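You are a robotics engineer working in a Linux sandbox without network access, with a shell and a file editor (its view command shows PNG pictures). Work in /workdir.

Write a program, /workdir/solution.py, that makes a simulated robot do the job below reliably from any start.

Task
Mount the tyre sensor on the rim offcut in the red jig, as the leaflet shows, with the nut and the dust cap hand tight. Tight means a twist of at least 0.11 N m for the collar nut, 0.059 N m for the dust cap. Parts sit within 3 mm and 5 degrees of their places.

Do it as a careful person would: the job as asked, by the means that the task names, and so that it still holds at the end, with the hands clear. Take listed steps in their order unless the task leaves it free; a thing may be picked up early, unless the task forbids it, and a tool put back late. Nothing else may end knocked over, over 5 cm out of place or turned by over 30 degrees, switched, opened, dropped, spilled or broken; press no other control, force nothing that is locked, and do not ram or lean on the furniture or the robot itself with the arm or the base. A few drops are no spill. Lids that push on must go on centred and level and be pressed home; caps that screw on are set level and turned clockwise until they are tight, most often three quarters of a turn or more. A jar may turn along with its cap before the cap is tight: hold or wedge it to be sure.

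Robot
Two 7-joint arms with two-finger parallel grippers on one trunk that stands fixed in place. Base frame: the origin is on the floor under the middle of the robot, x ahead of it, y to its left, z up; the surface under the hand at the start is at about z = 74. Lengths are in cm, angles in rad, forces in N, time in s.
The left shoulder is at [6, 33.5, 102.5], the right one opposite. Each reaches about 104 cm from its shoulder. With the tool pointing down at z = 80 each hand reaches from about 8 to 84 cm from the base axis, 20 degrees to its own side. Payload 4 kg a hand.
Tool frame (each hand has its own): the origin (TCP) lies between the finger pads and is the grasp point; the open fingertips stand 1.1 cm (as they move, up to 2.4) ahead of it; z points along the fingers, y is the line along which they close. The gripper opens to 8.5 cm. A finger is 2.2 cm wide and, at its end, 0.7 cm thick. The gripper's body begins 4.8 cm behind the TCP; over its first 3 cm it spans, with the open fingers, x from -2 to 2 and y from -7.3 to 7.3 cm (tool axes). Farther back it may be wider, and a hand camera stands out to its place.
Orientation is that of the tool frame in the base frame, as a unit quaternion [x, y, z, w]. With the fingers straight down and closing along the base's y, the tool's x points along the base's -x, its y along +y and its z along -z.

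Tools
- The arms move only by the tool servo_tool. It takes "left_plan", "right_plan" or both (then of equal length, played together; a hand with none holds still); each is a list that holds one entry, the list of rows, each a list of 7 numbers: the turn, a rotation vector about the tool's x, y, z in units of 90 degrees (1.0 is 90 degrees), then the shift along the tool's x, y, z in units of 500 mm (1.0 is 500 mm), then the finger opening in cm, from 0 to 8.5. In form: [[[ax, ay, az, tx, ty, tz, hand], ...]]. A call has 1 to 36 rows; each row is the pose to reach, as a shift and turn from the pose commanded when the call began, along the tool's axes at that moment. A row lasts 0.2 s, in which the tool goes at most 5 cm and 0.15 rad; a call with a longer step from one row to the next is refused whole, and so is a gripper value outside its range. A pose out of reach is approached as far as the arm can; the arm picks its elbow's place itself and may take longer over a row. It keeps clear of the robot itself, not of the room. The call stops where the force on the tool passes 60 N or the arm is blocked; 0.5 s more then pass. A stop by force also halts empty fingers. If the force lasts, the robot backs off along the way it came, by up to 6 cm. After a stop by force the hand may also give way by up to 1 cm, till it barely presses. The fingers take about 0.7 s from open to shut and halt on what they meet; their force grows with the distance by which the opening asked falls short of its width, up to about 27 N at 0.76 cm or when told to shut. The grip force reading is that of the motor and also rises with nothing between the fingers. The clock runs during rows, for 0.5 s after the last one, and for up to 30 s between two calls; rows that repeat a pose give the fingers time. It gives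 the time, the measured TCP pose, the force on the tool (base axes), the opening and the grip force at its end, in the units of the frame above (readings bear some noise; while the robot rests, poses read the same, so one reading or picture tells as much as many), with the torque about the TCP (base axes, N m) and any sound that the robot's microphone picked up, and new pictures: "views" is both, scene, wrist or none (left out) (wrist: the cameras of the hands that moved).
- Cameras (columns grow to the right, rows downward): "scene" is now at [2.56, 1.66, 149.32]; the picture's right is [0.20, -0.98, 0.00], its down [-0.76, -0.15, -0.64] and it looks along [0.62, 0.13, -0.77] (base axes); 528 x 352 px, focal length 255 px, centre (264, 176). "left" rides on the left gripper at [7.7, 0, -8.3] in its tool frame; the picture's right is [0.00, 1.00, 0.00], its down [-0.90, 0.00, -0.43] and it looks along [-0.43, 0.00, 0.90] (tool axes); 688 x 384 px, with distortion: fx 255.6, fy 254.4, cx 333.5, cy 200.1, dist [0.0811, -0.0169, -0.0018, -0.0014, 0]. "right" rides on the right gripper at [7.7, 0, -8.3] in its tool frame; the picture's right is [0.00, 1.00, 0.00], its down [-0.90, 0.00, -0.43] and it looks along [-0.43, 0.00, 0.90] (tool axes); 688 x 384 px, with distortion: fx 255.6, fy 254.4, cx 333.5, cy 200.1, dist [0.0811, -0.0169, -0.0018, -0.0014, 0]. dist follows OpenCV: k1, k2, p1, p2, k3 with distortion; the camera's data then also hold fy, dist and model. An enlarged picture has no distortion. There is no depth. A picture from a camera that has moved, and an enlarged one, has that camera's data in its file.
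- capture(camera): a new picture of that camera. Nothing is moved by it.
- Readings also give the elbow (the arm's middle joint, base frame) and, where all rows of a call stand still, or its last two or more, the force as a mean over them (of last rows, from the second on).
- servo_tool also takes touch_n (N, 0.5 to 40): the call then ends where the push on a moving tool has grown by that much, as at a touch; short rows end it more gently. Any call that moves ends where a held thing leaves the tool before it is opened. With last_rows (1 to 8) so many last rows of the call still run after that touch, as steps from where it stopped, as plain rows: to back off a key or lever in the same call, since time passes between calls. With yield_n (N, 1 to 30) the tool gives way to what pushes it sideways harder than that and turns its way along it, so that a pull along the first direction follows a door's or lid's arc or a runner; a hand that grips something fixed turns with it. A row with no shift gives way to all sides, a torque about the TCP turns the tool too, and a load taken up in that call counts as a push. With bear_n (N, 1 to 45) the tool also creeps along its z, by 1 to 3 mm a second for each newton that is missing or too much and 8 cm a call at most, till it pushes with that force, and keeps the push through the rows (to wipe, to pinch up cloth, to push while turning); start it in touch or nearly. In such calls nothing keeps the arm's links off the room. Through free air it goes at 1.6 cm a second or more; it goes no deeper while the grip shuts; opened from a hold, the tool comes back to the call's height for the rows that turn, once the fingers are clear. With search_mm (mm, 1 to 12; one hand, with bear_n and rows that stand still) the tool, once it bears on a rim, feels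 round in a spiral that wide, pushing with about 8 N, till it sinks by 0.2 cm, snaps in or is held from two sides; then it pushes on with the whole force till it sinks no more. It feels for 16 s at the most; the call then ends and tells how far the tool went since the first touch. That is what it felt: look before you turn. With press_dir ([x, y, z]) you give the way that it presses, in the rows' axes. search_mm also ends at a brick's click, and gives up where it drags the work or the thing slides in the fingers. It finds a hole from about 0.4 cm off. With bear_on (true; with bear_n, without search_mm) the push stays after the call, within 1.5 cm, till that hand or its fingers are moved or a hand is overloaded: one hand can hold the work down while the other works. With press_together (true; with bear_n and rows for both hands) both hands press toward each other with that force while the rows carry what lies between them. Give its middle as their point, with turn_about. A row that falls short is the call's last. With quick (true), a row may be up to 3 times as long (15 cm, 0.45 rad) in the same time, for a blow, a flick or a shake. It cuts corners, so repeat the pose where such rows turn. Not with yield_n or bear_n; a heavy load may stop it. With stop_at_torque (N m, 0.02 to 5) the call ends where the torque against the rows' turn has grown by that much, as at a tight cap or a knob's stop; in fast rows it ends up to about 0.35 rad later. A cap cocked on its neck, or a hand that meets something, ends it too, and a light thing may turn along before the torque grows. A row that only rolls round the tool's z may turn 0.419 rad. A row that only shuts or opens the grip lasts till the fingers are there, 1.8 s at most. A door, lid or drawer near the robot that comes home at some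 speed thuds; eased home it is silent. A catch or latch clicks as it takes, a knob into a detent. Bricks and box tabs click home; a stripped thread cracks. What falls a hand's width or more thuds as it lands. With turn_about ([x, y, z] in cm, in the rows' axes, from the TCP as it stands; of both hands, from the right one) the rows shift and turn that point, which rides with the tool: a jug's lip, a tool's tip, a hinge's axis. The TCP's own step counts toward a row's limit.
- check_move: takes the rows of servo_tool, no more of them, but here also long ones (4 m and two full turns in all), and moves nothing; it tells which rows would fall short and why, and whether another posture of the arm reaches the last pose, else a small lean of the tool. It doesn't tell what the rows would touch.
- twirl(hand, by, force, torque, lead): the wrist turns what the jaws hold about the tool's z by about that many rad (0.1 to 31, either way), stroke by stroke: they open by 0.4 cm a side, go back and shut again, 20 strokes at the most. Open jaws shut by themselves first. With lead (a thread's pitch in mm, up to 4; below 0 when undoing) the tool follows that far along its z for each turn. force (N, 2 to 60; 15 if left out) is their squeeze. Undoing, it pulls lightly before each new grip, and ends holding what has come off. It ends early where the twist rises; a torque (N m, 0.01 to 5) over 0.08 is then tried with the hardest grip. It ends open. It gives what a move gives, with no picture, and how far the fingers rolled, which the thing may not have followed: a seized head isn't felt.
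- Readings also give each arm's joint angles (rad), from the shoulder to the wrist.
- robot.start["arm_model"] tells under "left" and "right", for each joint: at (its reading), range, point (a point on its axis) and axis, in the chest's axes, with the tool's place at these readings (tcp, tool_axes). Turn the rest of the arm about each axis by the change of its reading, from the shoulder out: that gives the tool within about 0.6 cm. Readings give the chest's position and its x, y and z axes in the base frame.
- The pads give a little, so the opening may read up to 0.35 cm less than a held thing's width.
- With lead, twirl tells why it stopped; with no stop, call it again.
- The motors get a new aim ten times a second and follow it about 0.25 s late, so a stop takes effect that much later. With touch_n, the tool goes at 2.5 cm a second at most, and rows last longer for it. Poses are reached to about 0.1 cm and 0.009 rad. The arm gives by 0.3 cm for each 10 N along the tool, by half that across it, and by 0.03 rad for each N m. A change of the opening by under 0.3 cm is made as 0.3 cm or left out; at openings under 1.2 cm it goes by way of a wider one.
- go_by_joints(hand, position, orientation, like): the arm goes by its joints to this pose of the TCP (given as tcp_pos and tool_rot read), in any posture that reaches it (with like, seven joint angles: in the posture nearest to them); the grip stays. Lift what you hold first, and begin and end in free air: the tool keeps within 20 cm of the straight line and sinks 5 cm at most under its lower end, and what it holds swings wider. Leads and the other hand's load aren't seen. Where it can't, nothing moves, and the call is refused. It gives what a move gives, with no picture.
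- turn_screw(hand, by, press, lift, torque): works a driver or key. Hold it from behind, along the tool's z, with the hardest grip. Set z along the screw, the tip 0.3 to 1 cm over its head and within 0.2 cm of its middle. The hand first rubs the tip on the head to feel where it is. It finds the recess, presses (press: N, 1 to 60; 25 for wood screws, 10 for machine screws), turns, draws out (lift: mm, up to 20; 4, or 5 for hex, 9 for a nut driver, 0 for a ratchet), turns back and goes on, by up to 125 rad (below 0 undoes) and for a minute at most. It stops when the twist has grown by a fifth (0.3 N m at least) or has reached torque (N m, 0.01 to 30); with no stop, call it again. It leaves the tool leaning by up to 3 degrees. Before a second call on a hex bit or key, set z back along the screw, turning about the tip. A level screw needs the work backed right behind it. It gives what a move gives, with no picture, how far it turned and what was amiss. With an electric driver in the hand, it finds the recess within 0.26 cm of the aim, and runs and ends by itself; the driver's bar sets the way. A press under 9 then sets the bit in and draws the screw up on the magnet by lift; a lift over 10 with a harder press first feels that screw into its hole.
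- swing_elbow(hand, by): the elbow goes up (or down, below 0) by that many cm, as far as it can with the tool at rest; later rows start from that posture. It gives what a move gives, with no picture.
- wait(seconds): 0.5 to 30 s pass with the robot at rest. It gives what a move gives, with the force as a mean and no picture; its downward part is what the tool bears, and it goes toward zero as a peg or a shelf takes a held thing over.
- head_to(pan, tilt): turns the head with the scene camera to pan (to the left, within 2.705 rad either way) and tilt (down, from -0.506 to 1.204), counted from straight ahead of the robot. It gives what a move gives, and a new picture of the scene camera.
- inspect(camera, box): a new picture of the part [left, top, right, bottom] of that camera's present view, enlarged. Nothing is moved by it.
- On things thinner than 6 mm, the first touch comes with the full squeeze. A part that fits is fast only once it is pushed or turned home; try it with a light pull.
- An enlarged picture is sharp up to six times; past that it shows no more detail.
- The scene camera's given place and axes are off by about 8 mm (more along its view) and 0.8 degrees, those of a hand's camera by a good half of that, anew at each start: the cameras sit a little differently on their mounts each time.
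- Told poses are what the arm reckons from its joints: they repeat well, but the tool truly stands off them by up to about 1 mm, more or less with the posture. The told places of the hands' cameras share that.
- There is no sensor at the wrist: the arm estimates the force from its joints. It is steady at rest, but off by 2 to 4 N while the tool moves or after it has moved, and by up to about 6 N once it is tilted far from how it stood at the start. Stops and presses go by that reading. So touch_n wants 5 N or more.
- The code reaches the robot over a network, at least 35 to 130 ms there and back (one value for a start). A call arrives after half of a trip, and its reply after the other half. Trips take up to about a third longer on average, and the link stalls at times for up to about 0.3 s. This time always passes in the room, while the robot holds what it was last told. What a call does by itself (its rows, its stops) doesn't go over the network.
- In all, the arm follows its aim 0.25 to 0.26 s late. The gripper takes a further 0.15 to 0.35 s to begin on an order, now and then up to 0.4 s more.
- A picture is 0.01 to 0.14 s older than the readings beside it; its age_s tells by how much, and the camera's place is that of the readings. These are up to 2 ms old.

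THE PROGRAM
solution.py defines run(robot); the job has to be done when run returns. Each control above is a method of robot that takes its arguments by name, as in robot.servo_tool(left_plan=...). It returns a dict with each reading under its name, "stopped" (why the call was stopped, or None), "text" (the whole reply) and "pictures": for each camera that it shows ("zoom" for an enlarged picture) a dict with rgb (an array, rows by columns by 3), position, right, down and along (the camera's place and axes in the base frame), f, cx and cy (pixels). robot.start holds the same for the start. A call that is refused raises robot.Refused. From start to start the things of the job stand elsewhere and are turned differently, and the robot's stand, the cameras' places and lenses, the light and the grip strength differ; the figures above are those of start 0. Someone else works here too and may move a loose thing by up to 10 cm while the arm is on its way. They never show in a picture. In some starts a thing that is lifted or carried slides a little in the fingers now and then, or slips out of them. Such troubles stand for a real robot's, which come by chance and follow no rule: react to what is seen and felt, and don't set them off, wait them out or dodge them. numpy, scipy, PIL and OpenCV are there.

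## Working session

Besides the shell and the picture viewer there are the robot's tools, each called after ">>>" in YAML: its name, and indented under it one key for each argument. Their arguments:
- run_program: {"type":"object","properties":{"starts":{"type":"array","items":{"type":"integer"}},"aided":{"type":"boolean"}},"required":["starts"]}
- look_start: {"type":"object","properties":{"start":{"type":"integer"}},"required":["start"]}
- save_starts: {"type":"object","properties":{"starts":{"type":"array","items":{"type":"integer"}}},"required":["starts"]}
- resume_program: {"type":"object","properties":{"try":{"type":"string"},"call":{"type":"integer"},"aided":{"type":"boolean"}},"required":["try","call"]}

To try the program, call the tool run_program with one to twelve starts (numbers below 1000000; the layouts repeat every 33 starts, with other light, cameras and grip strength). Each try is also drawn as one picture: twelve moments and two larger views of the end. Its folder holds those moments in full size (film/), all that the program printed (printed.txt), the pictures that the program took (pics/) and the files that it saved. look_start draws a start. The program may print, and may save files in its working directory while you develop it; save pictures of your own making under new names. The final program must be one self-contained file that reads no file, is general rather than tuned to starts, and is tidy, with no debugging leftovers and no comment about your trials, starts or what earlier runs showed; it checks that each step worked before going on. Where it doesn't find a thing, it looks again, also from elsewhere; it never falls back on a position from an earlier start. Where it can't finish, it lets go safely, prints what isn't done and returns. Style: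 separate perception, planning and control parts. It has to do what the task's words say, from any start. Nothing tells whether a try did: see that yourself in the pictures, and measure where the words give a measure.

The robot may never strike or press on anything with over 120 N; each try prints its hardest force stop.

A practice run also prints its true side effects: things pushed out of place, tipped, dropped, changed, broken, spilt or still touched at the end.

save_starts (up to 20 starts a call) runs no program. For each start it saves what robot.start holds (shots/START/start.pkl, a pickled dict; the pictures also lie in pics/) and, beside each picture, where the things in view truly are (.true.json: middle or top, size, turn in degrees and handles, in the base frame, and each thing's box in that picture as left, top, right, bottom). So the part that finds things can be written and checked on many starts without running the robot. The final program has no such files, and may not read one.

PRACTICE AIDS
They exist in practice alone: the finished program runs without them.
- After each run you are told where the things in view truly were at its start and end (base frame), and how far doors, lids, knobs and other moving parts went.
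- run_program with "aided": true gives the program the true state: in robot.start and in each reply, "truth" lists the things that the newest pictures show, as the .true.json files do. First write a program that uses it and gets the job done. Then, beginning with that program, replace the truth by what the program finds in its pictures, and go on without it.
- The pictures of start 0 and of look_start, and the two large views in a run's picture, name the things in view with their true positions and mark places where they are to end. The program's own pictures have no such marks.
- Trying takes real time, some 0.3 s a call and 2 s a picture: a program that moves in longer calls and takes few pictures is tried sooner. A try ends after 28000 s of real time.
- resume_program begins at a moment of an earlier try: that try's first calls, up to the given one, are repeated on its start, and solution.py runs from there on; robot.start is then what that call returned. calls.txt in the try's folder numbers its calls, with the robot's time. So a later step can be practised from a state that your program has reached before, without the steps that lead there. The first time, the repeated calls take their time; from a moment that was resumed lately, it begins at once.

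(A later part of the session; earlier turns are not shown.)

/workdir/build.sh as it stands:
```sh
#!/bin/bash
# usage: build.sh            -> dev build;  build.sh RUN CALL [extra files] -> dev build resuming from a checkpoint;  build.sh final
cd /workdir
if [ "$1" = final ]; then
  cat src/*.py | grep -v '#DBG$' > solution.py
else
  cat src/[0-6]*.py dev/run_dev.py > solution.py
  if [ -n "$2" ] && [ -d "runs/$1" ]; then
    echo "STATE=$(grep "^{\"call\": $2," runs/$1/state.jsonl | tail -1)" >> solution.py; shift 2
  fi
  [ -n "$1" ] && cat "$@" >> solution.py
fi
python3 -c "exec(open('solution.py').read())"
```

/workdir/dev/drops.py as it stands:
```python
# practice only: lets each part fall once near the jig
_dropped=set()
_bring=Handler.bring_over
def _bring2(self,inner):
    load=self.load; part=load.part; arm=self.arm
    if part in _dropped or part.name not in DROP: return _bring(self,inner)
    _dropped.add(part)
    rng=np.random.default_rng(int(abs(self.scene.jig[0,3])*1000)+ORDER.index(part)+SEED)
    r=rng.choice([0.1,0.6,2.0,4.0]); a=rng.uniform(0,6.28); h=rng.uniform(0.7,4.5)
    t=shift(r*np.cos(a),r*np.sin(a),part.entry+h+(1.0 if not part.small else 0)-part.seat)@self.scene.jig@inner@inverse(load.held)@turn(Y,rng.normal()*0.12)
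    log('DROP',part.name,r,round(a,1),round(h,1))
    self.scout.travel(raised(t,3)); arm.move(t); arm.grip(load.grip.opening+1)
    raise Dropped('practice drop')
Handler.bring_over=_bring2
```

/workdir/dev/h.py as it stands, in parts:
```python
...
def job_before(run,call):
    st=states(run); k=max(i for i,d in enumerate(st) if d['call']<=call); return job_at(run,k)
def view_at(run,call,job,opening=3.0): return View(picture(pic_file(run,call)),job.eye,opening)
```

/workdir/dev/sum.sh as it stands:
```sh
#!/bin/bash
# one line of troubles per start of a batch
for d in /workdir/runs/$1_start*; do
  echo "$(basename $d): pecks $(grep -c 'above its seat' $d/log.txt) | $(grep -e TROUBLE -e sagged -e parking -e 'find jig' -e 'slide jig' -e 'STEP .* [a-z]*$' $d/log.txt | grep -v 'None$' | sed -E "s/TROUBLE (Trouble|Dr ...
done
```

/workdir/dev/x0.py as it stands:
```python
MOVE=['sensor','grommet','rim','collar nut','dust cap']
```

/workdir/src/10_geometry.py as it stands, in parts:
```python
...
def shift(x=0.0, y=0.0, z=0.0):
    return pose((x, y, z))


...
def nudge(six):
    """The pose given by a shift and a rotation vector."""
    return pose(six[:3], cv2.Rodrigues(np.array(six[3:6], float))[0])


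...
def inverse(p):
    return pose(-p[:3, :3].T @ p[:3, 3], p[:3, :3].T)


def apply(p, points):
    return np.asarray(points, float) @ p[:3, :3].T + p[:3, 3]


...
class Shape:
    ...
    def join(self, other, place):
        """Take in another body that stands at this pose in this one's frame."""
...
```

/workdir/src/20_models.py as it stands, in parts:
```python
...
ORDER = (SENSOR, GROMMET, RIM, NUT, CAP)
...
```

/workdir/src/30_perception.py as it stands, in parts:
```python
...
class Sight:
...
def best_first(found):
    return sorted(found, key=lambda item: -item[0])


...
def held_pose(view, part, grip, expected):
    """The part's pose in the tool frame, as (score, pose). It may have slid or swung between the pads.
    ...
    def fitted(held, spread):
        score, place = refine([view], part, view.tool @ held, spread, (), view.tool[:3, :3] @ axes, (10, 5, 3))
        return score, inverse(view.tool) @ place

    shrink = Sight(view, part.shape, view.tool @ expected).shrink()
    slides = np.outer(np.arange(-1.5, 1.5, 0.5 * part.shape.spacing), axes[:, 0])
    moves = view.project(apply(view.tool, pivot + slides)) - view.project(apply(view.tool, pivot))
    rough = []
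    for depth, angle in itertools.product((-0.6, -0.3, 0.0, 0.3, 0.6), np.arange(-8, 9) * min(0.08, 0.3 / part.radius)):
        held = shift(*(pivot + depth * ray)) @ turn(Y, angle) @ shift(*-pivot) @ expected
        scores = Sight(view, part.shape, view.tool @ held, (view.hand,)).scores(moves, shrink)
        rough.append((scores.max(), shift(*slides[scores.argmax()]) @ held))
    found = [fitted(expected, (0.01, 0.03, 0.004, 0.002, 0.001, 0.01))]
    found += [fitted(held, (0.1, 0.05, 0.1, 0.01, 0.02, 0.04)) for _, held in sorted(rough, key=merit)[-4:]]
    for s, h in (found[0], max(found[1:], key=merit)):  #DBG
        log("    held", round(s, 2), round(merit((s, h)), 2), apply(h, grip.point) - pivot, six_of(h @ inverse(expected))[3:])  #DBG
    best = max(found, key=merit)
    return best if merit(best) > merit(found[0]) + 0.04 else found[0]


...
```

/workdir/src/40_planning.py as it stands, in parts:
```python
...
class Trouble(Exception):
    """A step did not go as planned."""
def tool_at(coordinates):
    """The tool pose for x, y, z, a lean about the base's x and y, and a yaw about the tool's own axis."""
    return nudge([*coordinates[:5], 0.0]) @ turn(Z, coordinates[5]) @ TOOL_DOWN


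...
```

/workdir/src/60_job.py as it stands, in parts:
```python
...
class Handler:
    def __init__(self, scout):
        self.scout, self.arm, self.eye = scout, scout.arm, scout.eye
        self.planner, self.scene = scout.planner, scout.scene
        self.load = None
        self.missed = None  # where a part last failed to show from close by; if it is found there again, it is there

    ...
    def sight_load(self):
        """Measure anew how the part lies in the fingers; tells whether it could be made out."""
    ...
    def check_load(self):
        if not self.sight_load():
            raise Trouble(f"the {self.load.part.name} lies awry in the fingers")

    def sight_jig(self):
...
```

View /workdir/pics/m.png

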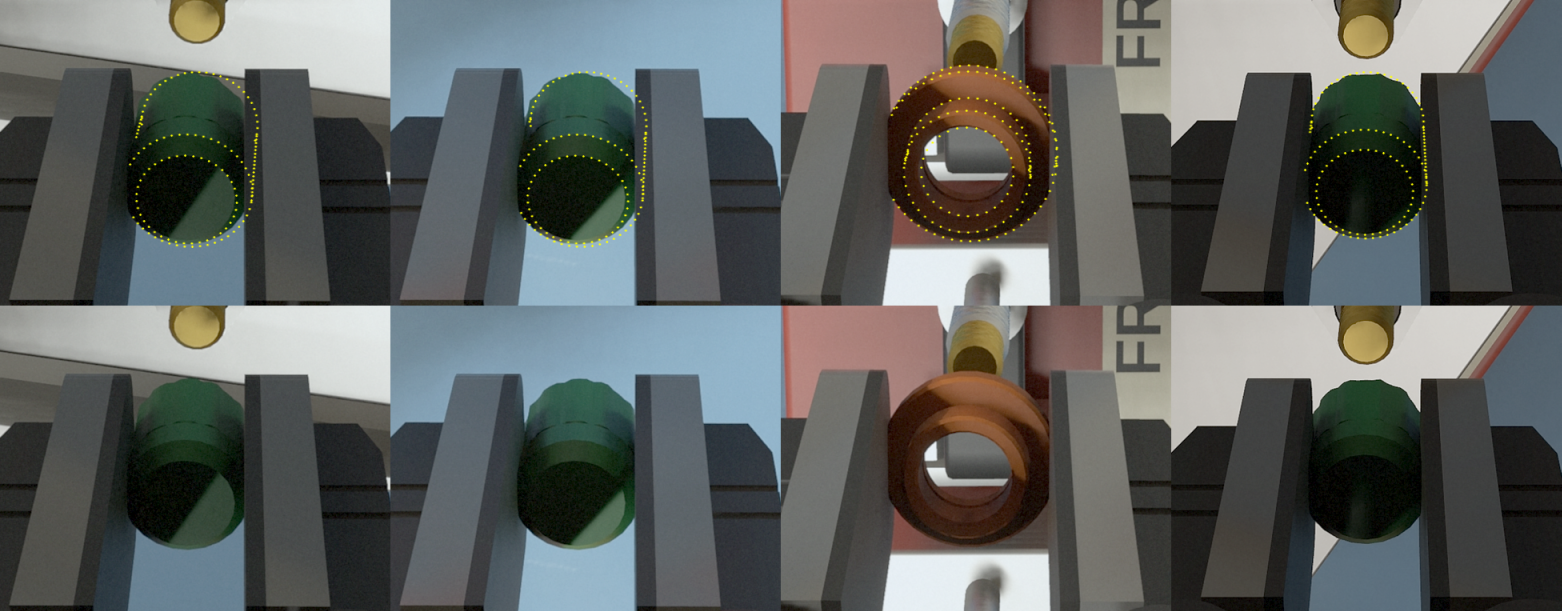

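```bash
cd /workdir && python3 - <<'E'
p='src/30_perception.py'; s=open(p).read()
s=s.replace('''    found = [fitted(expected, (0.01, 0.03, 0.004, 0.002, 0.001, 0.01))]
''','''    unmoved = (shift(y=aside) @ expected for aside in np.linspace(-0.15, 0.15, 7))
    found = best_first(fitted(held, (0.01, 0.03, 0.004, 0.002, 0.001, 0.01)) for held in unmoved)[:1]
''')
open(p,'w').write(s)
E
cat > dev/q22.py <<'E'
exec(open('/workdir/dev/h.py').read())
import re
def log(*a): pass
for run in sorted(os.path.basename(d) for b in sys.argv[1:] for d in glob.glob(f'/workdir/runs/{b}_start*')):
    L=open(f'/workdir/runs/{run}/log.txt').read().splitlines(); out=[]; seen=set()
    for i,l in enumerate(L):
        m=re.search(r'taking (.*?) (\d+) \[(.*?)\] \[(.*?)\]',l)
        if not m: continue
        part=[p for p in ORDER if p.name==m.group(1)][0]
        if part in seen or m.group(2)!='0': continue
        h=[k for k in range(i,min(i+14,len(L))) if '    held' in L[k]]
        if not h: continue
        seen.add(part)
        grip=part.grips[0]; place=nudge(np.array(m.group(3).split(),float)); tool=tool_at(np.array(m.group(4).split(),float))
        expected=inverse(tool)@place; c=int(L[h[0]].split()[0]); w=float([x for x in L[i:h[0]] if 'gripped' in x][0].split()[2])
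        job=job_before(run,c); v=view_at(run,c,job,w)
        s,held=held_pose(v,part,grip,expected)
        out.append(f"{part.name[:3]} {L[h[0]].split()[2]:>4}/{L[h[1]].split()[2]:>4}->{s:.2f} y{apply(held,grip.point)[1]:+.2f}")
    print(run[4:],' | '.join(out))
E
OMP_NUM_THREADS=1 timeout 570 python3 -u dev/q22.py 050 055 | cut -c1-220
```

```text
Traceback (most recent call last):
  File "/workdir/dev/q22.py", line 18, in <module>
    out.append(f"{part.name[:3]} {L[h[0]].split()[2]:>4}/{L[h[1]].split()[2]:>4}->{s:.2f} y{apply(held,grip.point)[1]:+.2f}")
                                                            ~^^^
IndexError: list index out of range
```

```bash
cd /workdir && sed -i 's/L\[h\[1\]\]/L[h[0]+1]/' dev/q22.py && OMP_NUM_THREADS=1 timeout 570 python3 -u dev/q22.py 050 055 | cut -c1-220
```

```text
start103 sen 0.67/0.71->0.71 y-0.02 | gro 0.66/0.79->0.74 y+0.01 | rim 0.67/0.69->0.68 y-0.03 | col 0.62/0.66->0.62 y-0.02 | dus 0.62/0.66->0.63 y-0.03
start104 sen 0.74/0.78->0.76 y-0.02 | gro 0.74/0.73->0.73 y-0.02 | rim 0.59/0.78->0.79 y-0.09 | col 0.65/0.66->0.63 y-0.06 | dus 0.43/0.67->0.67 y-0.03
start105 sen 0.65/0.67->0.66 y+0.05 | gro 0.79/0.83->0.82 y+0.05 | rim 0.75/0.75->0.75 y+0.01 | col 0.68/0.71->0.69 y+0.04 | dus 0.71/0.72->0.72 y+0.04
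start106 sen 0.71/0.75->0.73 y-0.04 | gro 0.71/0.71->0.71 y-0.04 | rim 0.69/0.82->0.82 y+0.02 | col  0.1/0.76->0.79 y-0.01 | dus 0.66/0.66->0.63 y-0.04
start107 sen 0.74/0.75->0.74 y-0.03 | gro 0.74/0.77->0.77 y-0.00 | rim 0.73/0.72->0.73 y-0.03 | col 0.71/0.69->0.71 y-0.01 | dus 0.74/0.74->0.73 y-0.02
start108 sen  0.7/0.71->0.67 y-0.04 | gro 0.84/0.85->0.85 y-0.05 | rim 0.69/0.69->0.71 y-0.08 | col 0.69/0.69->0.69 y-0.06 | dus 0.65/0.67->0.67 y-0.06
start109 sen  0.7/0.71->0.72 y-0.01 | gro  0.4/0.63->0.61 y-0.05 | rim 0.73/0.73->0.73 y+0.01 | col 0.65/0.66->0.68 y-0.02 | dus 0.67/0.69->0.68 y-0.01
start110 sen 0.78/ 0.8->0.78 y-0.05 | gro 0.72/0.75->0.71 y-0.06 | rim 0.73/0.73->0.74 y-0.08 | col 0.74/0.75->0.74 y-0.06 | dus  0.7/ 0.7->0.70 y-0.05
start111 sen 0.53/0.69->0.70 y-0.05 | gro 0.89/0.87->0.89 y-0.05 | rim 0.81/ 0.8->0.81 y-0.08 | col 0.21/0.72->0.69 y-0.05 | dus  0.7/ 0.7->0.71 y-0.05
start112 sen 0.64/0.78->0.77 y-0.00 | gro 0.72/0.72->0.71 y-0.02 | rim 0.82/0.81->0.81 y+0.02 | col 0.78/0.79->0.80 y-0.01 | dus 0.75/0.74->0.76 y-0.02
start113 sen 0.55/0.73->0.73 y-0.05 | gro 0.35/0.71->0.71 y-0.06
start114 sen 0.54/0.72->0.72 y-0.02 | gro 0.76/0.75->0.76 y-0.02 | rim 0.85/0.85->0.85 y-0.05 | col 0.17/0.68->0.69 y-0.03 | dus 0.68/0.69->0.68 y-0.03
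start115 sen 0.67/0.69->0.64 y-0.07 | gro 0.74/0.79->0.79 y-0.07 | rim 0.79/ 0.8->0.80 y-0.02 | col 0.69/ 0.7->0.69 y-0.07 | dus 0.71/0.73->0.73 y-0.06
start116 sen 0.68/0.67->0.70 y-0.01 | gro 0.76/0.78->0.78 y-0.04 | rim 0.66/0.76->0.68 y-0.10 | col 0.68/ 0.7->0.70 y-0.01 | dus  0.7/0.72->0.72 y-0.01
start117 sen 0.68/0.72->0.73 y+0.04 | gro 0.79/0.81->0.79 y+0.03 | rim 0.72/0.72->0.72 y+0.08 | col 0.69/0.74->0.69 y+0.04 | dus 0.66/0.66->0.69 y+0.05
start118 sen 0.65/0.69->0.68 y+0.02 | gro 0.75/0.77->0.75 y+0.04 | rim 0.74/0.75->0.75 y+0.07 | col 0.82/0.81->0.81 y+0.01 | dus  0.7/0.75->0.72 y+0.00
start119 sen 0.68/0.66->0.68 y+0.02 | gro 0.77/0.78->0.79 y+0.03 | rim 0.74/0.78->0.75 y-0.01 | col 0.76/ 0.8->0.80 y+0.01 | dus 0.75/0.76->0.75 y+0.00
start120 sen 0.74/0.75->0.76 y-0.09 | gro  0.4/0.53->0.75 y-0.12 | rim 0.68/ 0.7->0.69 y-0.12 | col 0.64/0.36->0.64 y-0.11 | dus 0.25/0.31->0.64 y-0.11
start132 sen 0.66/0.75->0.71 y-0.00 | gro 0.74/0.72->0.72 y-0.01 | rim 0.74/0.84->0.83 y+0.02 | col 0.66/0.67->0.66 y-0.01 | dus 0.69/ 0.7->0.70 y-0.01
start133 sen 0.75/0.75->0.76 y+0.07 | gro  0.4/0.76->0.78 y+0.07 | rim 0.72/0.73->0.73 y+0.02 | col 0.73/0.75->0.75 y+0.07 | dus 0.31/0.75->0.65 y+0.04
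start134 sen 0.73/0.74->0.73 y-0.00 | gro 0.71/0.74->0.75 y-0.00 | rim 0.73/0.74->0.74 y-0.03 | col 0.75/0.78->0.75 y-0.00 | dus 0.67/0.67->0.69 y+0.02
start135 sen 0.73/0.74->0.74 y-0.04 | gro 0.69/ 0.7->0.70 y-0.08 | rim 0.68/0.71->0.70 y-0.07 | col  0.5/0.69->0.70 y-0.08 | dus 0.24/0.54->0.56 y-0.06
start136 sen 0.66/0.71->0.67 y+0.01 | gro 0.74/0.78->0.74 y+0.04 | rim 0.68/ 0.7->0.70 y-0.04 | col 0.67/ 0.7->0.68 y+0.02 | dus 0.65/0.68->0.67 y+0.03
start137 sen 0.73/0.73->0.74 y-0.03 | gro 0.36/0.65->0.66 y-0.04 | rim 0.78/0.79->0.80 y-0.06 | col 0.65/0.65->0.66 y-0.03 | dus 0.49/0.51->0.51 y-0.08
```

```bash
cd /workdir && python3 - <<'E'
p='src/60_job.py'; s=open(p).read()
s=s.replace('''        if not self.sight_load():
            raise Trouble(f"the {self.load.part.name} lies awry in the fingers")
''','''        """Give up a part that can't be made out in the fingers, unless that keeps happening with a sound grip."""
        part = self.load.part
        if not self.sight_load():
            self.doubted.append(part)
            if self.doubted.count(part) < 3 or abs(self.arm.width - self.load.grip.width) > 0.2:
                raise Trouble(f"the {part.name} lies awry in the fingers")
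''')
s=s.replace('''        self.missed = None  # where''','''        self.doubted = []  # the parts that could not be made out in the fingers, once for each time
        self.missed = None  # where''')
open(p,'w').write(s)
E
cp solution.py /tmp/sol_keep.py; cat > solution.py <<'E'
def run(robot):
    r=robot.inspect(camera="left",box=[250,170,420,290])
    print(r["left_width"] if "left_width" in r else "")
    rows=[[0,0,0,0,0,-0.01*k,0.0] for k in range(1,7)]
    r=robot.servo_tool(left_plan=[rows],views="none"); print(r["left_width"],r["stopped"])
    robot.inspect(camera="left",box=[250,170,420,290])
E
grep -n "^ *5[6-9]\|^ *60" runs/055_start134/calls.txt | cut -c1-150
```

```text
56:56 113.8 s servo_tool
57:57 114.0 s inspect
58:58 116.9 s servo_tool
59:59 118.9 s servo_tool
60:60 121.0 s servo_tool
```

>>> resume_program:
  try: "055_start134"
  call: 59

```text
start 134: the program ran to its end; ended at 121 s after 3 calls; force stops 0; side effects: rim grommet is still touched; picture: runs/056_start134/film.png
truly, at the start (base frame, cm): valve jig middle [64.2, 14.7, 78.3], turned -125.0 degrees; upright tyre sensor middle [60.0, 29.0, 78.7], turned -90.0 degrees; sealing grommet middle [68.0, -7.0, 76.3], turned -90.0 degrees; wheel rim offcut middle [70.9, 31.0, 76.9], turned -90.0 degrees; collar nut middle [63.0, -14.0, 76.4], turned -90.0 degrees; dust cap middle [56.2, 3.0, 75.9], turned -47.0 degrees; blue parts board middle [63.0, 9.0, 75.1], turned -90.0 degrees
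truly, at the end (base frame, cm): valve jig middle [64.0, 14.8, 78.3], turned -125.0 degrees; upright tyre sensor middle [64.0, 14.8, 80.5], turned 55.0 degrees; sealing grommet middle [67.5, -6.4, 79.1], turned -85.0 degrees; wheel rim offcut middle [70.8, 31.0, 76.9], turned -90.0 degrees; collar nut middle [62.7, -13.9, 76.4], turned -90.0 degrees; dust cap middle [56.0, 3.1, 75.9], turned -48.0 degrees; blue parts board middle [62.8, 9.1, 75.1], turned -90.0 degrees; valve mount leaflet middle [89.8, 9.0, 87.3], turned -90.0 degrees

1.8 None
```

```bash
cd /workdir && ./build.sh; ls runs/056_start134/pics | tail -4; cat runs/056_start134/printed.txt; python3 - <<'E'
import cv2,glob,numpy as np,os
fs=sorted(glob.glob('runs/056_start134/pics/*zoom*.png'),key=lambda f:int(os.path.basename(f).split('_')[0]))[-2:]
ims=[np.clip(255*(cv2.imread(f)/255.)**0.7,0,255).astype(np.uint8) for f in fs]
os.remove('pics/m.png'); cv2.imwrite('pics/m.png',np.hstack(ims))
E
```

```text
076_zoom.json
076_zoom.png
079_zoom.json
079_zoom.png

1.8 None
```

View /workdir/pics/m.png

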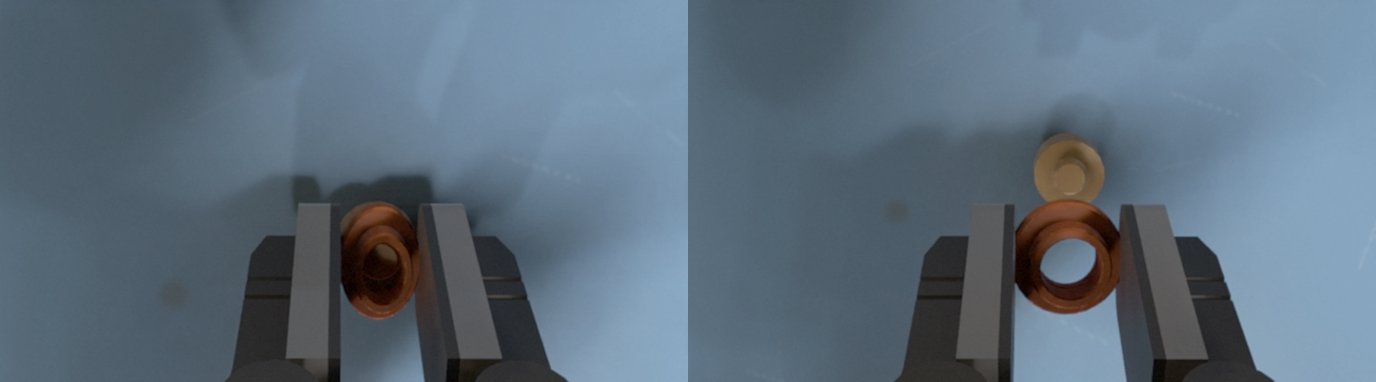

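```bash
cd /workdir && echo "DROP=['sensor','rim','collar nut']; SEED=3" > dev/x0.py; ./build.sh dev/x0.py dev/drops.py
```

```text
(no output)
```

>>> run_program:
  starts: [138,139,140,141,142,143,144,145,146,147,148,149]

```text
start 138: the program ran to its end; ended at 1075 s after 350 calls; force stops 0; side effects: none; picture: runs/057_start138/film.png
truly, at the start (base frame, cm): valve jig middle [60.5, 11.6, 78.3], turned 61.0 degrees; upright tyre sensor middle [60.0, 29.0, 78.7], turned -90.0 degrees; sealing grommet middle [68.0, -7.0, 76.3], turned -90.0 degrees; wheel rim offcut middle [70.9, 31.0, 76.9], turned -90.0 degrees; collar nut middle [59.5, -4.1, 76.0], turned 151.0 degrees; dust cap middle [48.0, -7.4, 75.9], turned 63.0 degrees; blue parts board middle [63.0, 9.0, 75.1], turned -90.0 degrees
truly, at the end (base frame, cm): valve jig middle [60.5, 11.6, 78.3], turned 60.0 degrees; upright tyre sensor middle [60.5, 11.6, 80.5], turned 60.0 degrees; wheel rim offcut middle [60.2, 11.8, 81.4], turned 60.0 degrees; collar nut middle [60.5, 11.6, 81.8], turned 146.0 degrees; dust cap middle [60.5, 11.6, 83.9], turned 73.0 degrees; blue parts board middle [63.0, 9.0, 75.1], turned -90.0 degrees; valve mount leaflet middle [89.8, 9.0, 87.3], turned -90.0 degrees

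start 139: the program ran to its end; ended at 1061 s after 343 calls; force stops 0; side effects: none; picture: runs/057_start139/film.png
truly, at the start (base frame, cm): valve jig middle [69.6, 12.9, 78.3], turned 108.0 degrees; upright tyre sensor middle [60.0, 29.0, 78.7], turned -90.0 degrees; sealing grommet middle [68.0, -7.0, 76.3], turned -90.0 degrees; wheel rim offcut middle [70.9, 31.0, 76.9], turned -90.0 degrees; collar nut middle [63.0, -14.0, 76.4], turned -90.0 degrees; dust cap middle [58.0, 17.7, 75.9], turned 152.0 degrees; blue parts board middle [63.0, 9.0, 75.1], turned -90.0 degrees
truly, at the end (base frame, cm): valve jig middle [69.7, 12.9, 78.3], turned 108.0 degrees; upright tyre sensor middle [69.6, 13.0, 80.5], turned -73.0 degrees; sealing grommet middle [69.6, 13.0, 80.5], turned -112.0 degrees; wheel rim offcut middle [69.2, 12.8, 81.4], turned 108.0 degrees; collar nut middle [69.6, 13.0, 81.8], turned 19.0 degrees; dust cap middle [69.6, 13.0, 83.9], turned 162.0 degrees; blue parts board middle [63.0, 9.0, 75.1], turned -90.0 degrees; valve mount leaflet middle [89.8, 9.0, 87.3], turned -90.0 degrees

start 140: the program ran to its end; ended at 829 s after 260 calls; force stops 0; side effects: none; picture: runs/057_start140/film.png
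truly, at the start (base frame, cm): valve jig middle [67.4, 9.8, 78.3], turned -133.0 degrees; upright tyre sensor middle [60.0, 29.0, 78.7], turned -90.0 degrees; sealing grommet middle [68.0, -7.0, 76.3], turned -90.0 degrees; wheel rim offcut middle [70.9, 31.0, 76.9], turned -90.0 degrees; collar nut middle [68.6, -13.2, 76.0], turned 24.0 degrees; dust cap middle [53.9, 25.0, 75.9], turned -2.0 degrees; blue parts board middle [63.0, 9.0, 75.1], turned -90.0 degrees
truly, at the end (base frame, cm): valve jig middle [67.4, 9.8, 78.3], turned -133.0 degrees; upright tyre sensor middle [67.4, 9.8, 80.5], turned 46.0 degrees; sealing grommet middle [67.5, 9.8, 80.5], turned 14.0 degrees; wheel rim offcut middle [67.8, 9.6, 81.4], turned -134.0 degrees; collar nut middle [67.4, 9.8, 81.8], turned 25.0 degrees; dust cap middle [67.4, 9.8, 83.9], turned -4.0 degrees; blue parts board middle [63.0, 9.0, 75.1], turned -90.0 degrees; valve mount leaflet middle [89.8, 9.0, 87.3], turned -90.0 degrees

start 141: the program ran to its end; ended at 1179 s after 354 calls; force stops 0; side effects: none; picture: runs/057_start141/film.png
truly, at the start (base frame, cm): valve jig middle [61.5, 12.6, 78.3], turned -119.0 degrees; upright tyre sensor middle [60.0, 29.0, 78.7], turned -90.0 degrees; sealing grommet middle [68.0, -7.0, 76.3], turned -90.0 degrees; wheel rim offcut middle [70.9, 31.0, 76.9], turned -90.0 degrees; collar nut middle [63.0, -14.0, 76.4], turned -90.0 degrees; dust cap middle [54.0, 2.4, 75.9], turned -168.0 degrees; blue parts board middle [63.0, 9.0, 75.1], turned -90.0 degrees
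truly, at the end (base frame, cm): valve jig middle [61.5, 12.6, 78.3], turned -119.0 degrees; upright tyre sensor middle [61.5, 12.6, 80.5], turned -119.0 degrees; sealing grommet middle [61.5, 12.6, 80.5], turned -156.0 degrees; wheel rim offcut middle [61.9, 12.4, 81.4], turned -119.0 degrees; collar nut middle [61.5, 12.6, 81.8], turned 94.0 degrees; dust cap middle [61.5, 12.6, 83.9], turned -153.0 degrees; blue parts board middle [63.0, 9.0, 75.1], turned -90.0 degrees; valve mount leaflet middle [89.8, 9.0, 87.3], turned -90.0 degrees

start 142: the program ran to its end; ended at 1082 s after 321 calls; force stops 0; side effects: none; picture: runs/057_start142/film.png
truly, at the start (base frame, cm): valve jig middle [69.9, 4.7, 78.3], turned 152.0 degrees; upright tyre sensor middle [60.0, 24.0, 78.7], turned -90.0 degrees; sealing grommet middle [68.0, -12.0, 76.3], turned -90.0 degrees; wheel rim offcut middle [70.9, 26.0, 76.9], turned -90.0 degrees; collar nut middle [59.2, -15.3, 76.0], turned -40.0 degrees; dust cap middle [47.3, -15.1, 75.9], turned -40.0 degrees; blue parts board middle [63.0, 4.0, 75.1], turned -90.0 degrees
truly, at the end (base frame, cm): valve jig middle [69.9, 4.7, 78.3], turned 152.0 degrees; upright tyre sensor middle [69.9, 4.8, 80.5], turned -29.0 degrees; wheel rim offcut middle [69.7, 4.3, 81.4], turned 152.0 degrees; collar nut middle [69.9, 4.8, 81.8], turned -97.0 degrees; dust cap middle [69.9, 4.8, 83.9], turned -3.0 degrees; blue parts board middle [63.0, 4.0, 75.1], turned -90.0 degrees; valve mount leaflet middle [89.8, 4.0, 87.3], turned -90.0 degrees

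start 143: the program ran to its end; ended at 1334 s after 383 calls; force stops 0; side effects: none; picture: runs/057_start143/film.png
truly, at the start (base frame, cm): valve jig middle [66.3, 11.1, 78.3], turned 57.0 degrees; upright tyre sensor middle [60.0, 29.0, 78.7], turned -90.0 degrees; sealing grommet middle [68.0, -7.0, 76.3], turned -90.0 degrees; wheel rim offcut middle [70.9, 31.0, 76.9], turned -90.0 degrees; collar nut middle [59.3, -12.4, 76.0], turned 61.0 degrees; dust cap middle [55.0, 22.6, 75.9], turned 16.0 degrees; blue parts board middle [63.0, 9.0, 75.1], turned -90.0 degrees
truly, at the end (base frame, cm): valve jig middle [64.6, 12.9, 78.3], turned 58.0 degrees; upright tyre sensor middle [64.7, 12.9, 80.5], turned 58.0 degrees; sealing grommet middle [64.6, 12.9, 80.5], turned 23.0 degrees; wheel rim offcut middle [57.0, 17.1, 76.1], turned 59.0 degrees; collar nut middle [59.3, -12.4, 76.0], turned 61.0 degrees; dust cap middle [54.1, 31.9, 76.0], turned -8.0 degrees; blue parts board middle [63.0, 9.0, 75.1], turned -90.0 degrees; valve mount leaflet middle [89.8, 9.0, 87.3], turned -90.0 degrees
Stopped, as the fingers met something on the way to the rim. Not done: fit the rim, tighten the collar nut, tighten the dust cap, put the jig back.

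start 144: the program ran to its end; ended at 1203 s after 381 calls; force stops 0; side effects: none; picture: runs/057_start144/film.png
truly, at the start (base frame, cm): valve jig middle [70.3, -0.7, 78.3], turned -113.0 degrees; upright tyre sensor middle [65.0, 19.0, 78.7], turned -90.0 degrees; sealing grommet middle [73.0, -17.0, 76.3], turned -90.0 degrees; wheel rim offcut middle [75.9, 21.0, 76.9], turned -90.0 degrees; collar nut middle [66.0, -23.1, 76.0], turned 83.0 degrees; dust cap middle [62.7, 9.1, 75.9], turned -77.0 degrees; blue parts board middle [68.0, -1.0, 75.1], turned -90.0 degrees
truly, at the end (base frame, cm): valve jig middle [68.5, 0.6, 78.3], turned -110.0 degrees; upright tyre sensor middle [68.5, 0.6, 80.5], turned 70.0 degrees; sealing grommet middle [68.5, 0.6, 80.5], turned -168.0 degrees; wheel rim offcut middle [68.9, 0.5, 81.4], turned -110.0 degrees; collar nut middle [68.5, 0.6, 81.8], turned -122.0 degrees; dust cap middle [68.5, 0.6, 83.9], turned -73.0 degrees; blue parts board middle [68.0, -1.0, 75.1], turned -90.0 degrees; valve mount leaflet middle [94.8, -1.0, 87.3], turned -90.0 degrees

start 145: the program ran to its end; ended at 1295 s after 461 calls; force stops 0; side effects: none; picture: runs/057_start145/film.png
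truly, at the start (base frame, cm): valve jig middle [72.1, 3.9, 78.3], turned 121.0 degrees; upright tyre sensor middle [60.0, 29.0, 78.7], turned -90.0 degrees; sealing grommet middle [68.0, -7.0, 76.3], turned -90.0 degrees; wheel rim offcut middle [70.9, 31.0, 76.9], turned -90.0 degrees; collar nut middle [63.0, -14.0, 76.4], turned -90.0 degrees; dust cap middle [52.4, 17.0, 75.9], turned -63.0 degrees; blue parts board middle [63.0, 9.0, 75.1], turned -90.0 degrees
truly, at the end (base frame, cm): valve jig middle [70.6, 4.8, 78.3], turned 122.0 degrees; upright tyre sensor middle [70.6, 4.8, 80.5], turned -59.0 degrees; wheel rim offcut middle [70.2, 4.6, 81.4], turned 122.0 degrees; collar nut middle [70.6, 4.8, 81.8], turned -21.0 degrees; dust cap middle [70.5, 4.8, 83.9], turned -56.0 degrees; blue parts board middle [63.0, 9.0, 75.1], turned -90.0 degrees; valve mount leaflet middle [89.8, 9.0, 87.3], turned -90.0 degrees

start 146: the program ran to its end; ended at 851 s after 251 calls; force stops 0; side effects: none; picture: runs/057_start146/film.png
truly, at the start (base frame, cm): valve jig middle [70.2, 10.6, 78.3], turned 105.0 degrees; upright tyre sensor middle [60.0, 29.0, 78.7], turned -90.0 degrees; sealing grommet middle [68.0, -7.0, 76.3], turned -90.0 degrees; wheel rim offcut middle [70.9, 31.0, 76.9], turned -90.0 degrees; collar nut middle [63.0, -14.0, 76.4], turned -90.0 degrees; dust cap middle [49.7, 2.4, 75.9], turned 179.0 degrees; blue parts board middle [63.0, 9.0, 75.1], turned -90.0 degrees
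truly, at the end (base frame, cm): valve jig middle [72.3, 11.1, 78.3], turned 104.0 degrees; upright tyre sensor middle [72.2, 11.1, 80.5], turned -77.0 degrees; sealing grommet middle [72.2, 11.1, 80.5], turned -115.0 degrees; wheel rim offcut middle [71.8, 11.0, 81.4], turned 104.0 degrees; collar nut middle [72.2, 11.1, 81.8], turned -95.0 degrees; dust cap middle [72.2, 11.1, 83.9], turned -160.0 degrees; blue parts board middle [63.0, 9.0, 75.1], turned -90.0 degrees; valve mount leaflet middle [89.8, 9.0, 87.3], turned -90.0 degrees

start 147: the program ran to its end; ended at 733 s after 243 calls; force stops 0; side effects: none; picture: runs/057_start147/film.png
truly, at the start (base frame, cm): valve jig middle [60.4, 13.4, 78.3], turned -77.0 degrees; upright tyre sensor middle [60.0, 29.0, 78.7], turned -90.0 degrees; sealing grommet middle [68.0, -7.0, 76.3], turned -90.0 degrees; wheel rim offcut middle [70.9, 31.0, 76.9], turned -90.0 degrees; collar nut middle [63.0, -14.0, 76.4], turned -90.0 degrees; dust cap middle [50.1, 20.4, 75.9], turned -127.0 degrees; blue parts board middle [63.0, 9.0, 75.1], turned -90.0 degrees
truly, at the end (base frame, cm): valve jig middle [60.4, 13.4, 78.3], turned -77.0 degrees; upright tyre sensor middle [60.4, 13.4, 80.5], turned -78.0 degrees; sealing grommet middle [60.4, 13.4, 80.5], turned -115.0 degrees; wheel rim offcut middle [60.8, 13.4, 81.4], turned -78.0 degrees; collar nut middle [60.4, 13.4, 81.8], turned -35.0 degrees; dust cap middle [60.4, 13.4, 83.9], turned -123.0 degrees; blue parts board middle [63.0, 9.0, 75.1], turned -90.0 degrees; valve mount leaflet middle [89.8, 9.0, 87.3], turned -90.0 degrees

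start 148: the program ran to its end; ended at 959 s after 573 calls; force stops 0; side effects: none; picture: runs/057_start148/film.png
truly, at the start (base frame, cm): valve jig middle [68.8, 11.9, 78.3], turned 96.0 degrees; upright tyre sensor middle [65.0, 34.0, 78.7], turned -90.0 degrees; sealing grommet middle [73.0, -2.0, 76.3], turned -90.0 degrees; wheel rim offcut middle [75.9, 36.0, 76.9], turned -90.0 degrees; collar nut middle [68.0, -9.0, 76.4], turned -90.0 degrees; dust cap middle [53.0, 4.0, 75.9], turned -47.0 degrees; blue parts board middle [68.0, 14.0, 75.1], turned -90.0 degrees
truly, at the end (base frame, cm): valve jig middle [68.8, 11.9, 78.3], turned 96.0 degrees; upright tyre sensor middle [68.8, 12.0, 80.5], turned 96.0 degrees; sealing grommet middle [57.8, 16.3, 75.5], turned 172.0 degrees; wheel rim offcut middle [75.9, 36.0, 76.9], turned -90.0 degrees; collar nut middle [68.0, -9.0, 76.4], turned -90.0 degrees; dust cap middle [53.0, 4.0, 75.9], turned -47.0 degrees; blue parts board middle [68.0, 14.0, 75.1], turned -90.0 degrees; valve mount leaflet middle [94.9, 25.5, 87.3], turned -90.0 degrees
Stopped, as the fingers did not close on the grommet. Not done: fit the grommet, fit the rim, tighten the collar nut, tighten the dust cap, put the jig back.

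start 149: the program ran to its end; ended at 3220 s after 502 calls; force stops 0; side effects: none; picture: runs/057_start149/film.png
truly, at the start (base frame, cm): valve jig middle [60.0, 11.9, 78.3], turned 87.0 degrees; upright tyre sensor middle [60.0, 29.0, 78.7], turned -90.0 degrees; sealing grommet middle [68.0, -7.0, 76.3], turned -90.0 degrees; wheel rim offcut middle [70.9, 31.0, 76.9], turned -90.0 degrees; collar nut middle [63.0, -14.0, 76.4], turned -90.0 degrees; dust cap middle [53.3, 14.0, 75.9], turned 140.0 degrees; blue parts board middle [63.0, 9.0, 75.1], turned -90.0 degrees
truly, at the end (base frame, cm): valve jig middle [60.0, 11.9, 78.3], turned 87.0 degrees; upright tyre sensor middle [61.1, 9.0, 80.6], turned -92.0 degrees; sealing grommet middle [68.0, -7.0, 76.3], turned -90.0 degrees; wheel rim offcut middle [70.9, 31.0, 76.9], turned -90.0 degrees; collar nut middle [63.0, -14.0, 76.4], turned -90.0 degrees; dust cap middle [53.3, 14.0, 75.9], turned 140.0 degrees; blue parts board middle [63.0, 9.0, 75.1], turned -90.0 degrees; valve mount leaflet middle [89.8, 9.0, 87.3], turned -90.0 degrees
Stopped, as the fingers met something on the way to the sensor. Not done: fit the sensor, fit the grommet, fit the rim, tighten the collar nut, tighten the dust cap, put the jig back.
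```

```bash
cd /workdir && dev/sum.sh 057 | cut -c1-420
```

```text
057_start138: pecks 5 |  35 ('practice drop') 3.84 ;104 ('slip') 4.13 ;141 ('the collar nut moved') 2.85 ;167 ('practice drop') 3.84 ;203 parking collar nut ;205 sagged 0.49 ;235 parking collar nut ;
057_start139: pecks 11 |  34 ('practice drop') 3.84 ;103 ('practice drop') 8.53 ;122 parking rim ;190 ('practice drop') 3.81 ;217 parking collar nut ;250 parking collar nut ;
057_start140: pecks 8 |  35 ('practice drop') 3.82 ;106 ('practice drop') 8.5 ;120 parking rim ;175 ('practice drop') 3.78 ;
057_start141: pecks 5 |  34 ('practice drop') 3.77 ; 54 parking sensor ;129 ('practice drop') 8.53 ;147 parking rim ;164 ('slip') 4.03 ;206 ('practice drop') 3.83 ;218 parking collar nut ;219 ('slip') 0.0 ;231 parking collar nut ;260 parking collar nut ;
057_start142: pecks 8 |  34 ('practice drop') 3.84 ; 72 sagged 0.75 ;126 ('practice drop') 8.52 ;144 parking rim ;162 ('slip') 0.0 ;211 ('practice drop') 3.84 ;223 parking collar nut ;
057_start143: pecks 2 |  35 ('practice drop') 3.8 ;106 parking sensor ;184 ('practice drop') 8.52 ;197 slide jig ;217 ('slip') 0.0 ;229 ('the fingers met something on the way to the rim') 7.57 ;241 ('the fingers met something on the way to the rim') 7.47 ;254 ('the fingers met something on the way to the rim') 7.47 ;267 ('the fingers met something on the way to the rim') 7.6 ;279 ('the fingers met something on the wa
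057_start144: pecks 9 |  21 slide jig ; 30 slide jig ; 51 ('practice drop') 3.84 ; 70 parking sensor ;146 ('practice drop') 8.51 ;164 parking rim ;223 ('practice drop') 3.81 ;257 ('the fingers met something on the way to the collar nut') 2.8 ;269 parking collar nut ;286 parking collar nut ;
057_start145: pecks 23 |  21 slide jig ; 43 ('practice drop') 3.84 ;187 ('practice drop') 8.51 ;203 ('the fingers met something on the way to the rim') 7.26 ;213 ('the fingers met something on the way to the rim') 7.26 ;224 ('the fingers did not close on the rim') 2.62 ;235 ('the fingers met something on the way to the rim') 7.52 ;276 ('practice drop') 3.84 ;313 parking collar nut ;348 parking collar nut ;
057_start146: pecks 3 |  34 ('practice drop') 3.8 ; 87 ('practice drop') 8.51 ;100 slide jig ;118 parking rim ;144 ('slip') 3.17 ;167 ('slip') 0.0 ;
057_start147: pecks 7 |  35 ('practice drop') 3.84 ; 86 ('practice drop') 8.52 ;100 parking rim ;154 ('practice drop') 3.84 ;
057_start148: pecks 1 |  35 ('practice drop') 3.8 ; 48 parking sensor ; 89 ('the fingers did not close on the grommet') 0.88 ;159 ('the grommet is nowhere to be seen') 1.88 ;217 ('the grommet is nowhere to be seen') 2.88 ;275 ('the grommet is nowhere to be seen') 3.88 ;341 ('the fingers did not close on the grommet') 0.76 ;351 ('the fingers did not close on the grommet') 0.0 ;361 ('the fingers did not close on the gr
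057_start149: pecks 0 |  34 ('practice drop') 3.81 ; 67 ('the sensor moved') 2.79 ; 95 ('the sensor moved') 2.79 ;123 ('the sensor moved') 2.79 ;157 ('the sensor moved') 2.79 ;194 ('the fingers met something on the way to the sensor') 2.79 ;222 ('the sensor moved') 2.79 ;249 ('the sensor moved') 2.79 ;283 ('the sensor moved') 2.79 ;317 ('the sensor moved') 2.79 ;351 ('the sensor moved') 2.79 ;370 ('the sensor moved')
```

```bash
cd /workdir && grep -vE "held |calib|survey|CHECKPOINT|inspect jig|check sensor" runs/057_start148/log.txt | awk '$1>=80' | grep -v "flat grommet \[(0\|leaning grommet \[(0" | cut -c1-190 | head -50; awk '$1>=80 && $1<=130 {printf "%s ", $1}' runs/057_start148/pics.txt
```

```text
 81 STEP fit the sensor None
 85   flat grommet [(184, 0.86, array([73.035, -1.947,  0.848, -0.007, -0.005,  0.   ]))]
 85 taking grommet 0 [73.033 -1.944 76.002  0.     0.     0.   ] [72.515 -1.611 78.114 -0.162 -0.252  2.57 ]
 87   pre-grasp 0.88 [ 0.005  0.005 -0.003  0.     0.     0.   ]
 88   lowered -0.01 [ 0.3 -1.2  0.5]
 89       slack 5 [ 0.051  0.059 -0.268 -0.002  0.003  0.004] [-1.8 -0.5  2.8] 
 89   gripped 0.88 [ 0.043  0.052 -0.268 -0.002  0.004  0.005] [-1.8 -0.5  2.8]
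 89 TROUBLE Trouble('the fingers did not close on the grommet') 0.88 [72.46 -1.63 78.38]
123 candidate grommet 0.32 [50.587 25.989 75.903 -3.141  0.     0.001]
155 candidate grommet 0.34 [38.648 12.459 75.87  -3.141  0.     0.001]
159 TROUBLE Trouble('the grommet is nowhere to be seen') 1.88 [32.5   8.75 90.13]
160    !! heard: thud
217 TROUBLE Trouble('the grommet is nowhere to be seen') 2.88 [40.97 13.55 97.67]
275 TROUBLE Trouble('the grommet is nowhere to be seen') 3.88 [40.93 13.57 97.6 ]
333 candidate grommet 0.82 [37.479  6.677 75.942 -3.141  0.    -0.003]
337   flat grommet [(58, 0.63, array([37.237,  6.424, -0.422, -3.139,  0.   ,  0.037]))]
337   leaning grommet [(58, 0.63, array([37.237,  6.424, -0.422, -3.139,  0.   ,  0.037])), (58, 0.63, array([37.237,  6.424, -0.422, -3.139,  0.   ,  0.037]))]
337 taking grommet 2 [37.229  6.425 74.731  3.142  0.     0.   ] [38.28   5.212 76.363  0.56   0.486  2.285]
339   pre-grasp 0.85 [-0.015  0.004 -0.004  0.    -0.     0.   ]
340   lowered 0.1 [-1.7  0.4  1.2]
341       slack 5 [ 0.004 -0.012 -0.176 -0.001 -0.002 -0.002] [-1.  -0.6  1.8] 
341   gripped 0.76 [-0.008 -0.014 -0.2   -0.001 -0.003 -0.002] [-1.  -0.6  1.8]
341 TROUBLE Trouble('the fingers did not close on the grommet') 0.76 [38.36  5.12 76.52]
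342       slack 5 [ 0.004 -0.012 -0.176 -0.001 -0.002 -0.002] [-1.4  0.2 -2.7] 
347   flat grommet [(58, 0.63, array([37.227,  6.504, -0.377, -3.133, -0.   ,  0.036]))]
347   leaning grommet [(58, 0.63, array([37.227,  6.504, -0.377, -3.133, -0.   ,  0.036])), (58, 0.63, array([37.227,  6.504, -0.377, -3.133, -0.   ,  0.036]))]
347 taking grommet 2 [37.219  6.507 74.777  3.142  0.     0.   ] [37.886  5.048 76.409  0.675  0.308  1.999]
349   pre-grasp 0.85 [ 0.059  0.128  0.005  0.     0.    -0.   ]
350   lowered 0.07 [-0.2  0.3  2.2]
351       slack 5 [ 0.02   0.003 -0.154  0.004  0.002  0.   ] [ 0.1 -1.4  3. ] 
351   gripped 0.0 [ 0.012 -0.005 -0.168  0.004  0.002  0.001] [ 0.1 -1.4  3. ]
351 TROUBLE Trouble('the fingers did not close on the grommet') 0.0 [38.    4.81 76.52]
352       slack 5 [ 0.01  -0.006 -0.171  0.003 -0.     0.002] [-0.2 -0.1  0. ] 
357   flat grommet [(54, 0.62, array([36.065,  7.889, -0.343, -3.134,  0.   ,  0.018]))]
357   leaning grommet [(55, 0.62, array([36.061,  7.891, -0.342,  2.744,  1.469,  0.024])), (54, 0.62, array([36.065,  7.889, -0.343, -3.134,  0.   ,  0.018]))]
357 taking grommet 2 [36.071  7.885 74.812  2.77   1.483  0.   ] [36.916  6.521 76.444  0.63   0.391  2.126]
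359   pre-grasp 0.85 [-0.083  0.124  0.006  0.     0.    -0.   ]
360   lowered 0.02 [-1.8  0.3  2.5]
361       slack 5 [ 0.035 -0.011 -0.123  0.001 -0.001 -0.001] [-0.4 -0.5  2.3] 
361   gripped 0.0 [ 0.029 -0.013 -0.125  0.001 -0.002 -0.001] [-0.4 -0.5  2.3]
361 TROUBLE Trouble('the fingers did not close on the grommet') 0.0 [37.04  6.3  76.51]
362       slack 5 [ 0.006 -0.067 -0.137  0.    -0.003 -0.   ] [-0.2 -0.5  2.9] 
367   flat grommet [(54, 0.62, array([35.641,  8.451, -0.579, -3.113,  0.   ,  0.064]))]
367   leaning grommet [(54, 0.62, array([35.641,  8.451, -0.579, -3.113,  0.   ,  0.064])), (54, 0.62, array([35.641,  8.451, -0.579, -3.113,  0.   ,  0.064]))]
379 taking grommet 0 [35.626  8.461 74.575  3.142  0.001  0.   ] [35.683  8.396 76.539  0.031  0.027  2.285]
381   pre-grasp 0.89 [ 0.009 -0.066 -0.002  0.    -0.     0.   ]
382   lowered -0.06 [-0.4  0.4 -0.8]
383   gripped 0.88 [ 0.046  0.014  0.059  0.001 -0.     0.002] [-0.4  0.4 -0.8]
383 TROUBLE Trouble('the fingers did not close on the grommet') 0.88 [35.71  8.42 76.48]
398       slack 8 [-0.057 -0.097  0.069 -0.004  0.001 -0.001] [-0.5 -0.3  0.3] 
80 81 83 85 87 93 95 97 98 99 100 101 102 103 105 107 109 110 111 112 113 114 115 117 118 119 120 121 122 123 125 127 129 130 
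```

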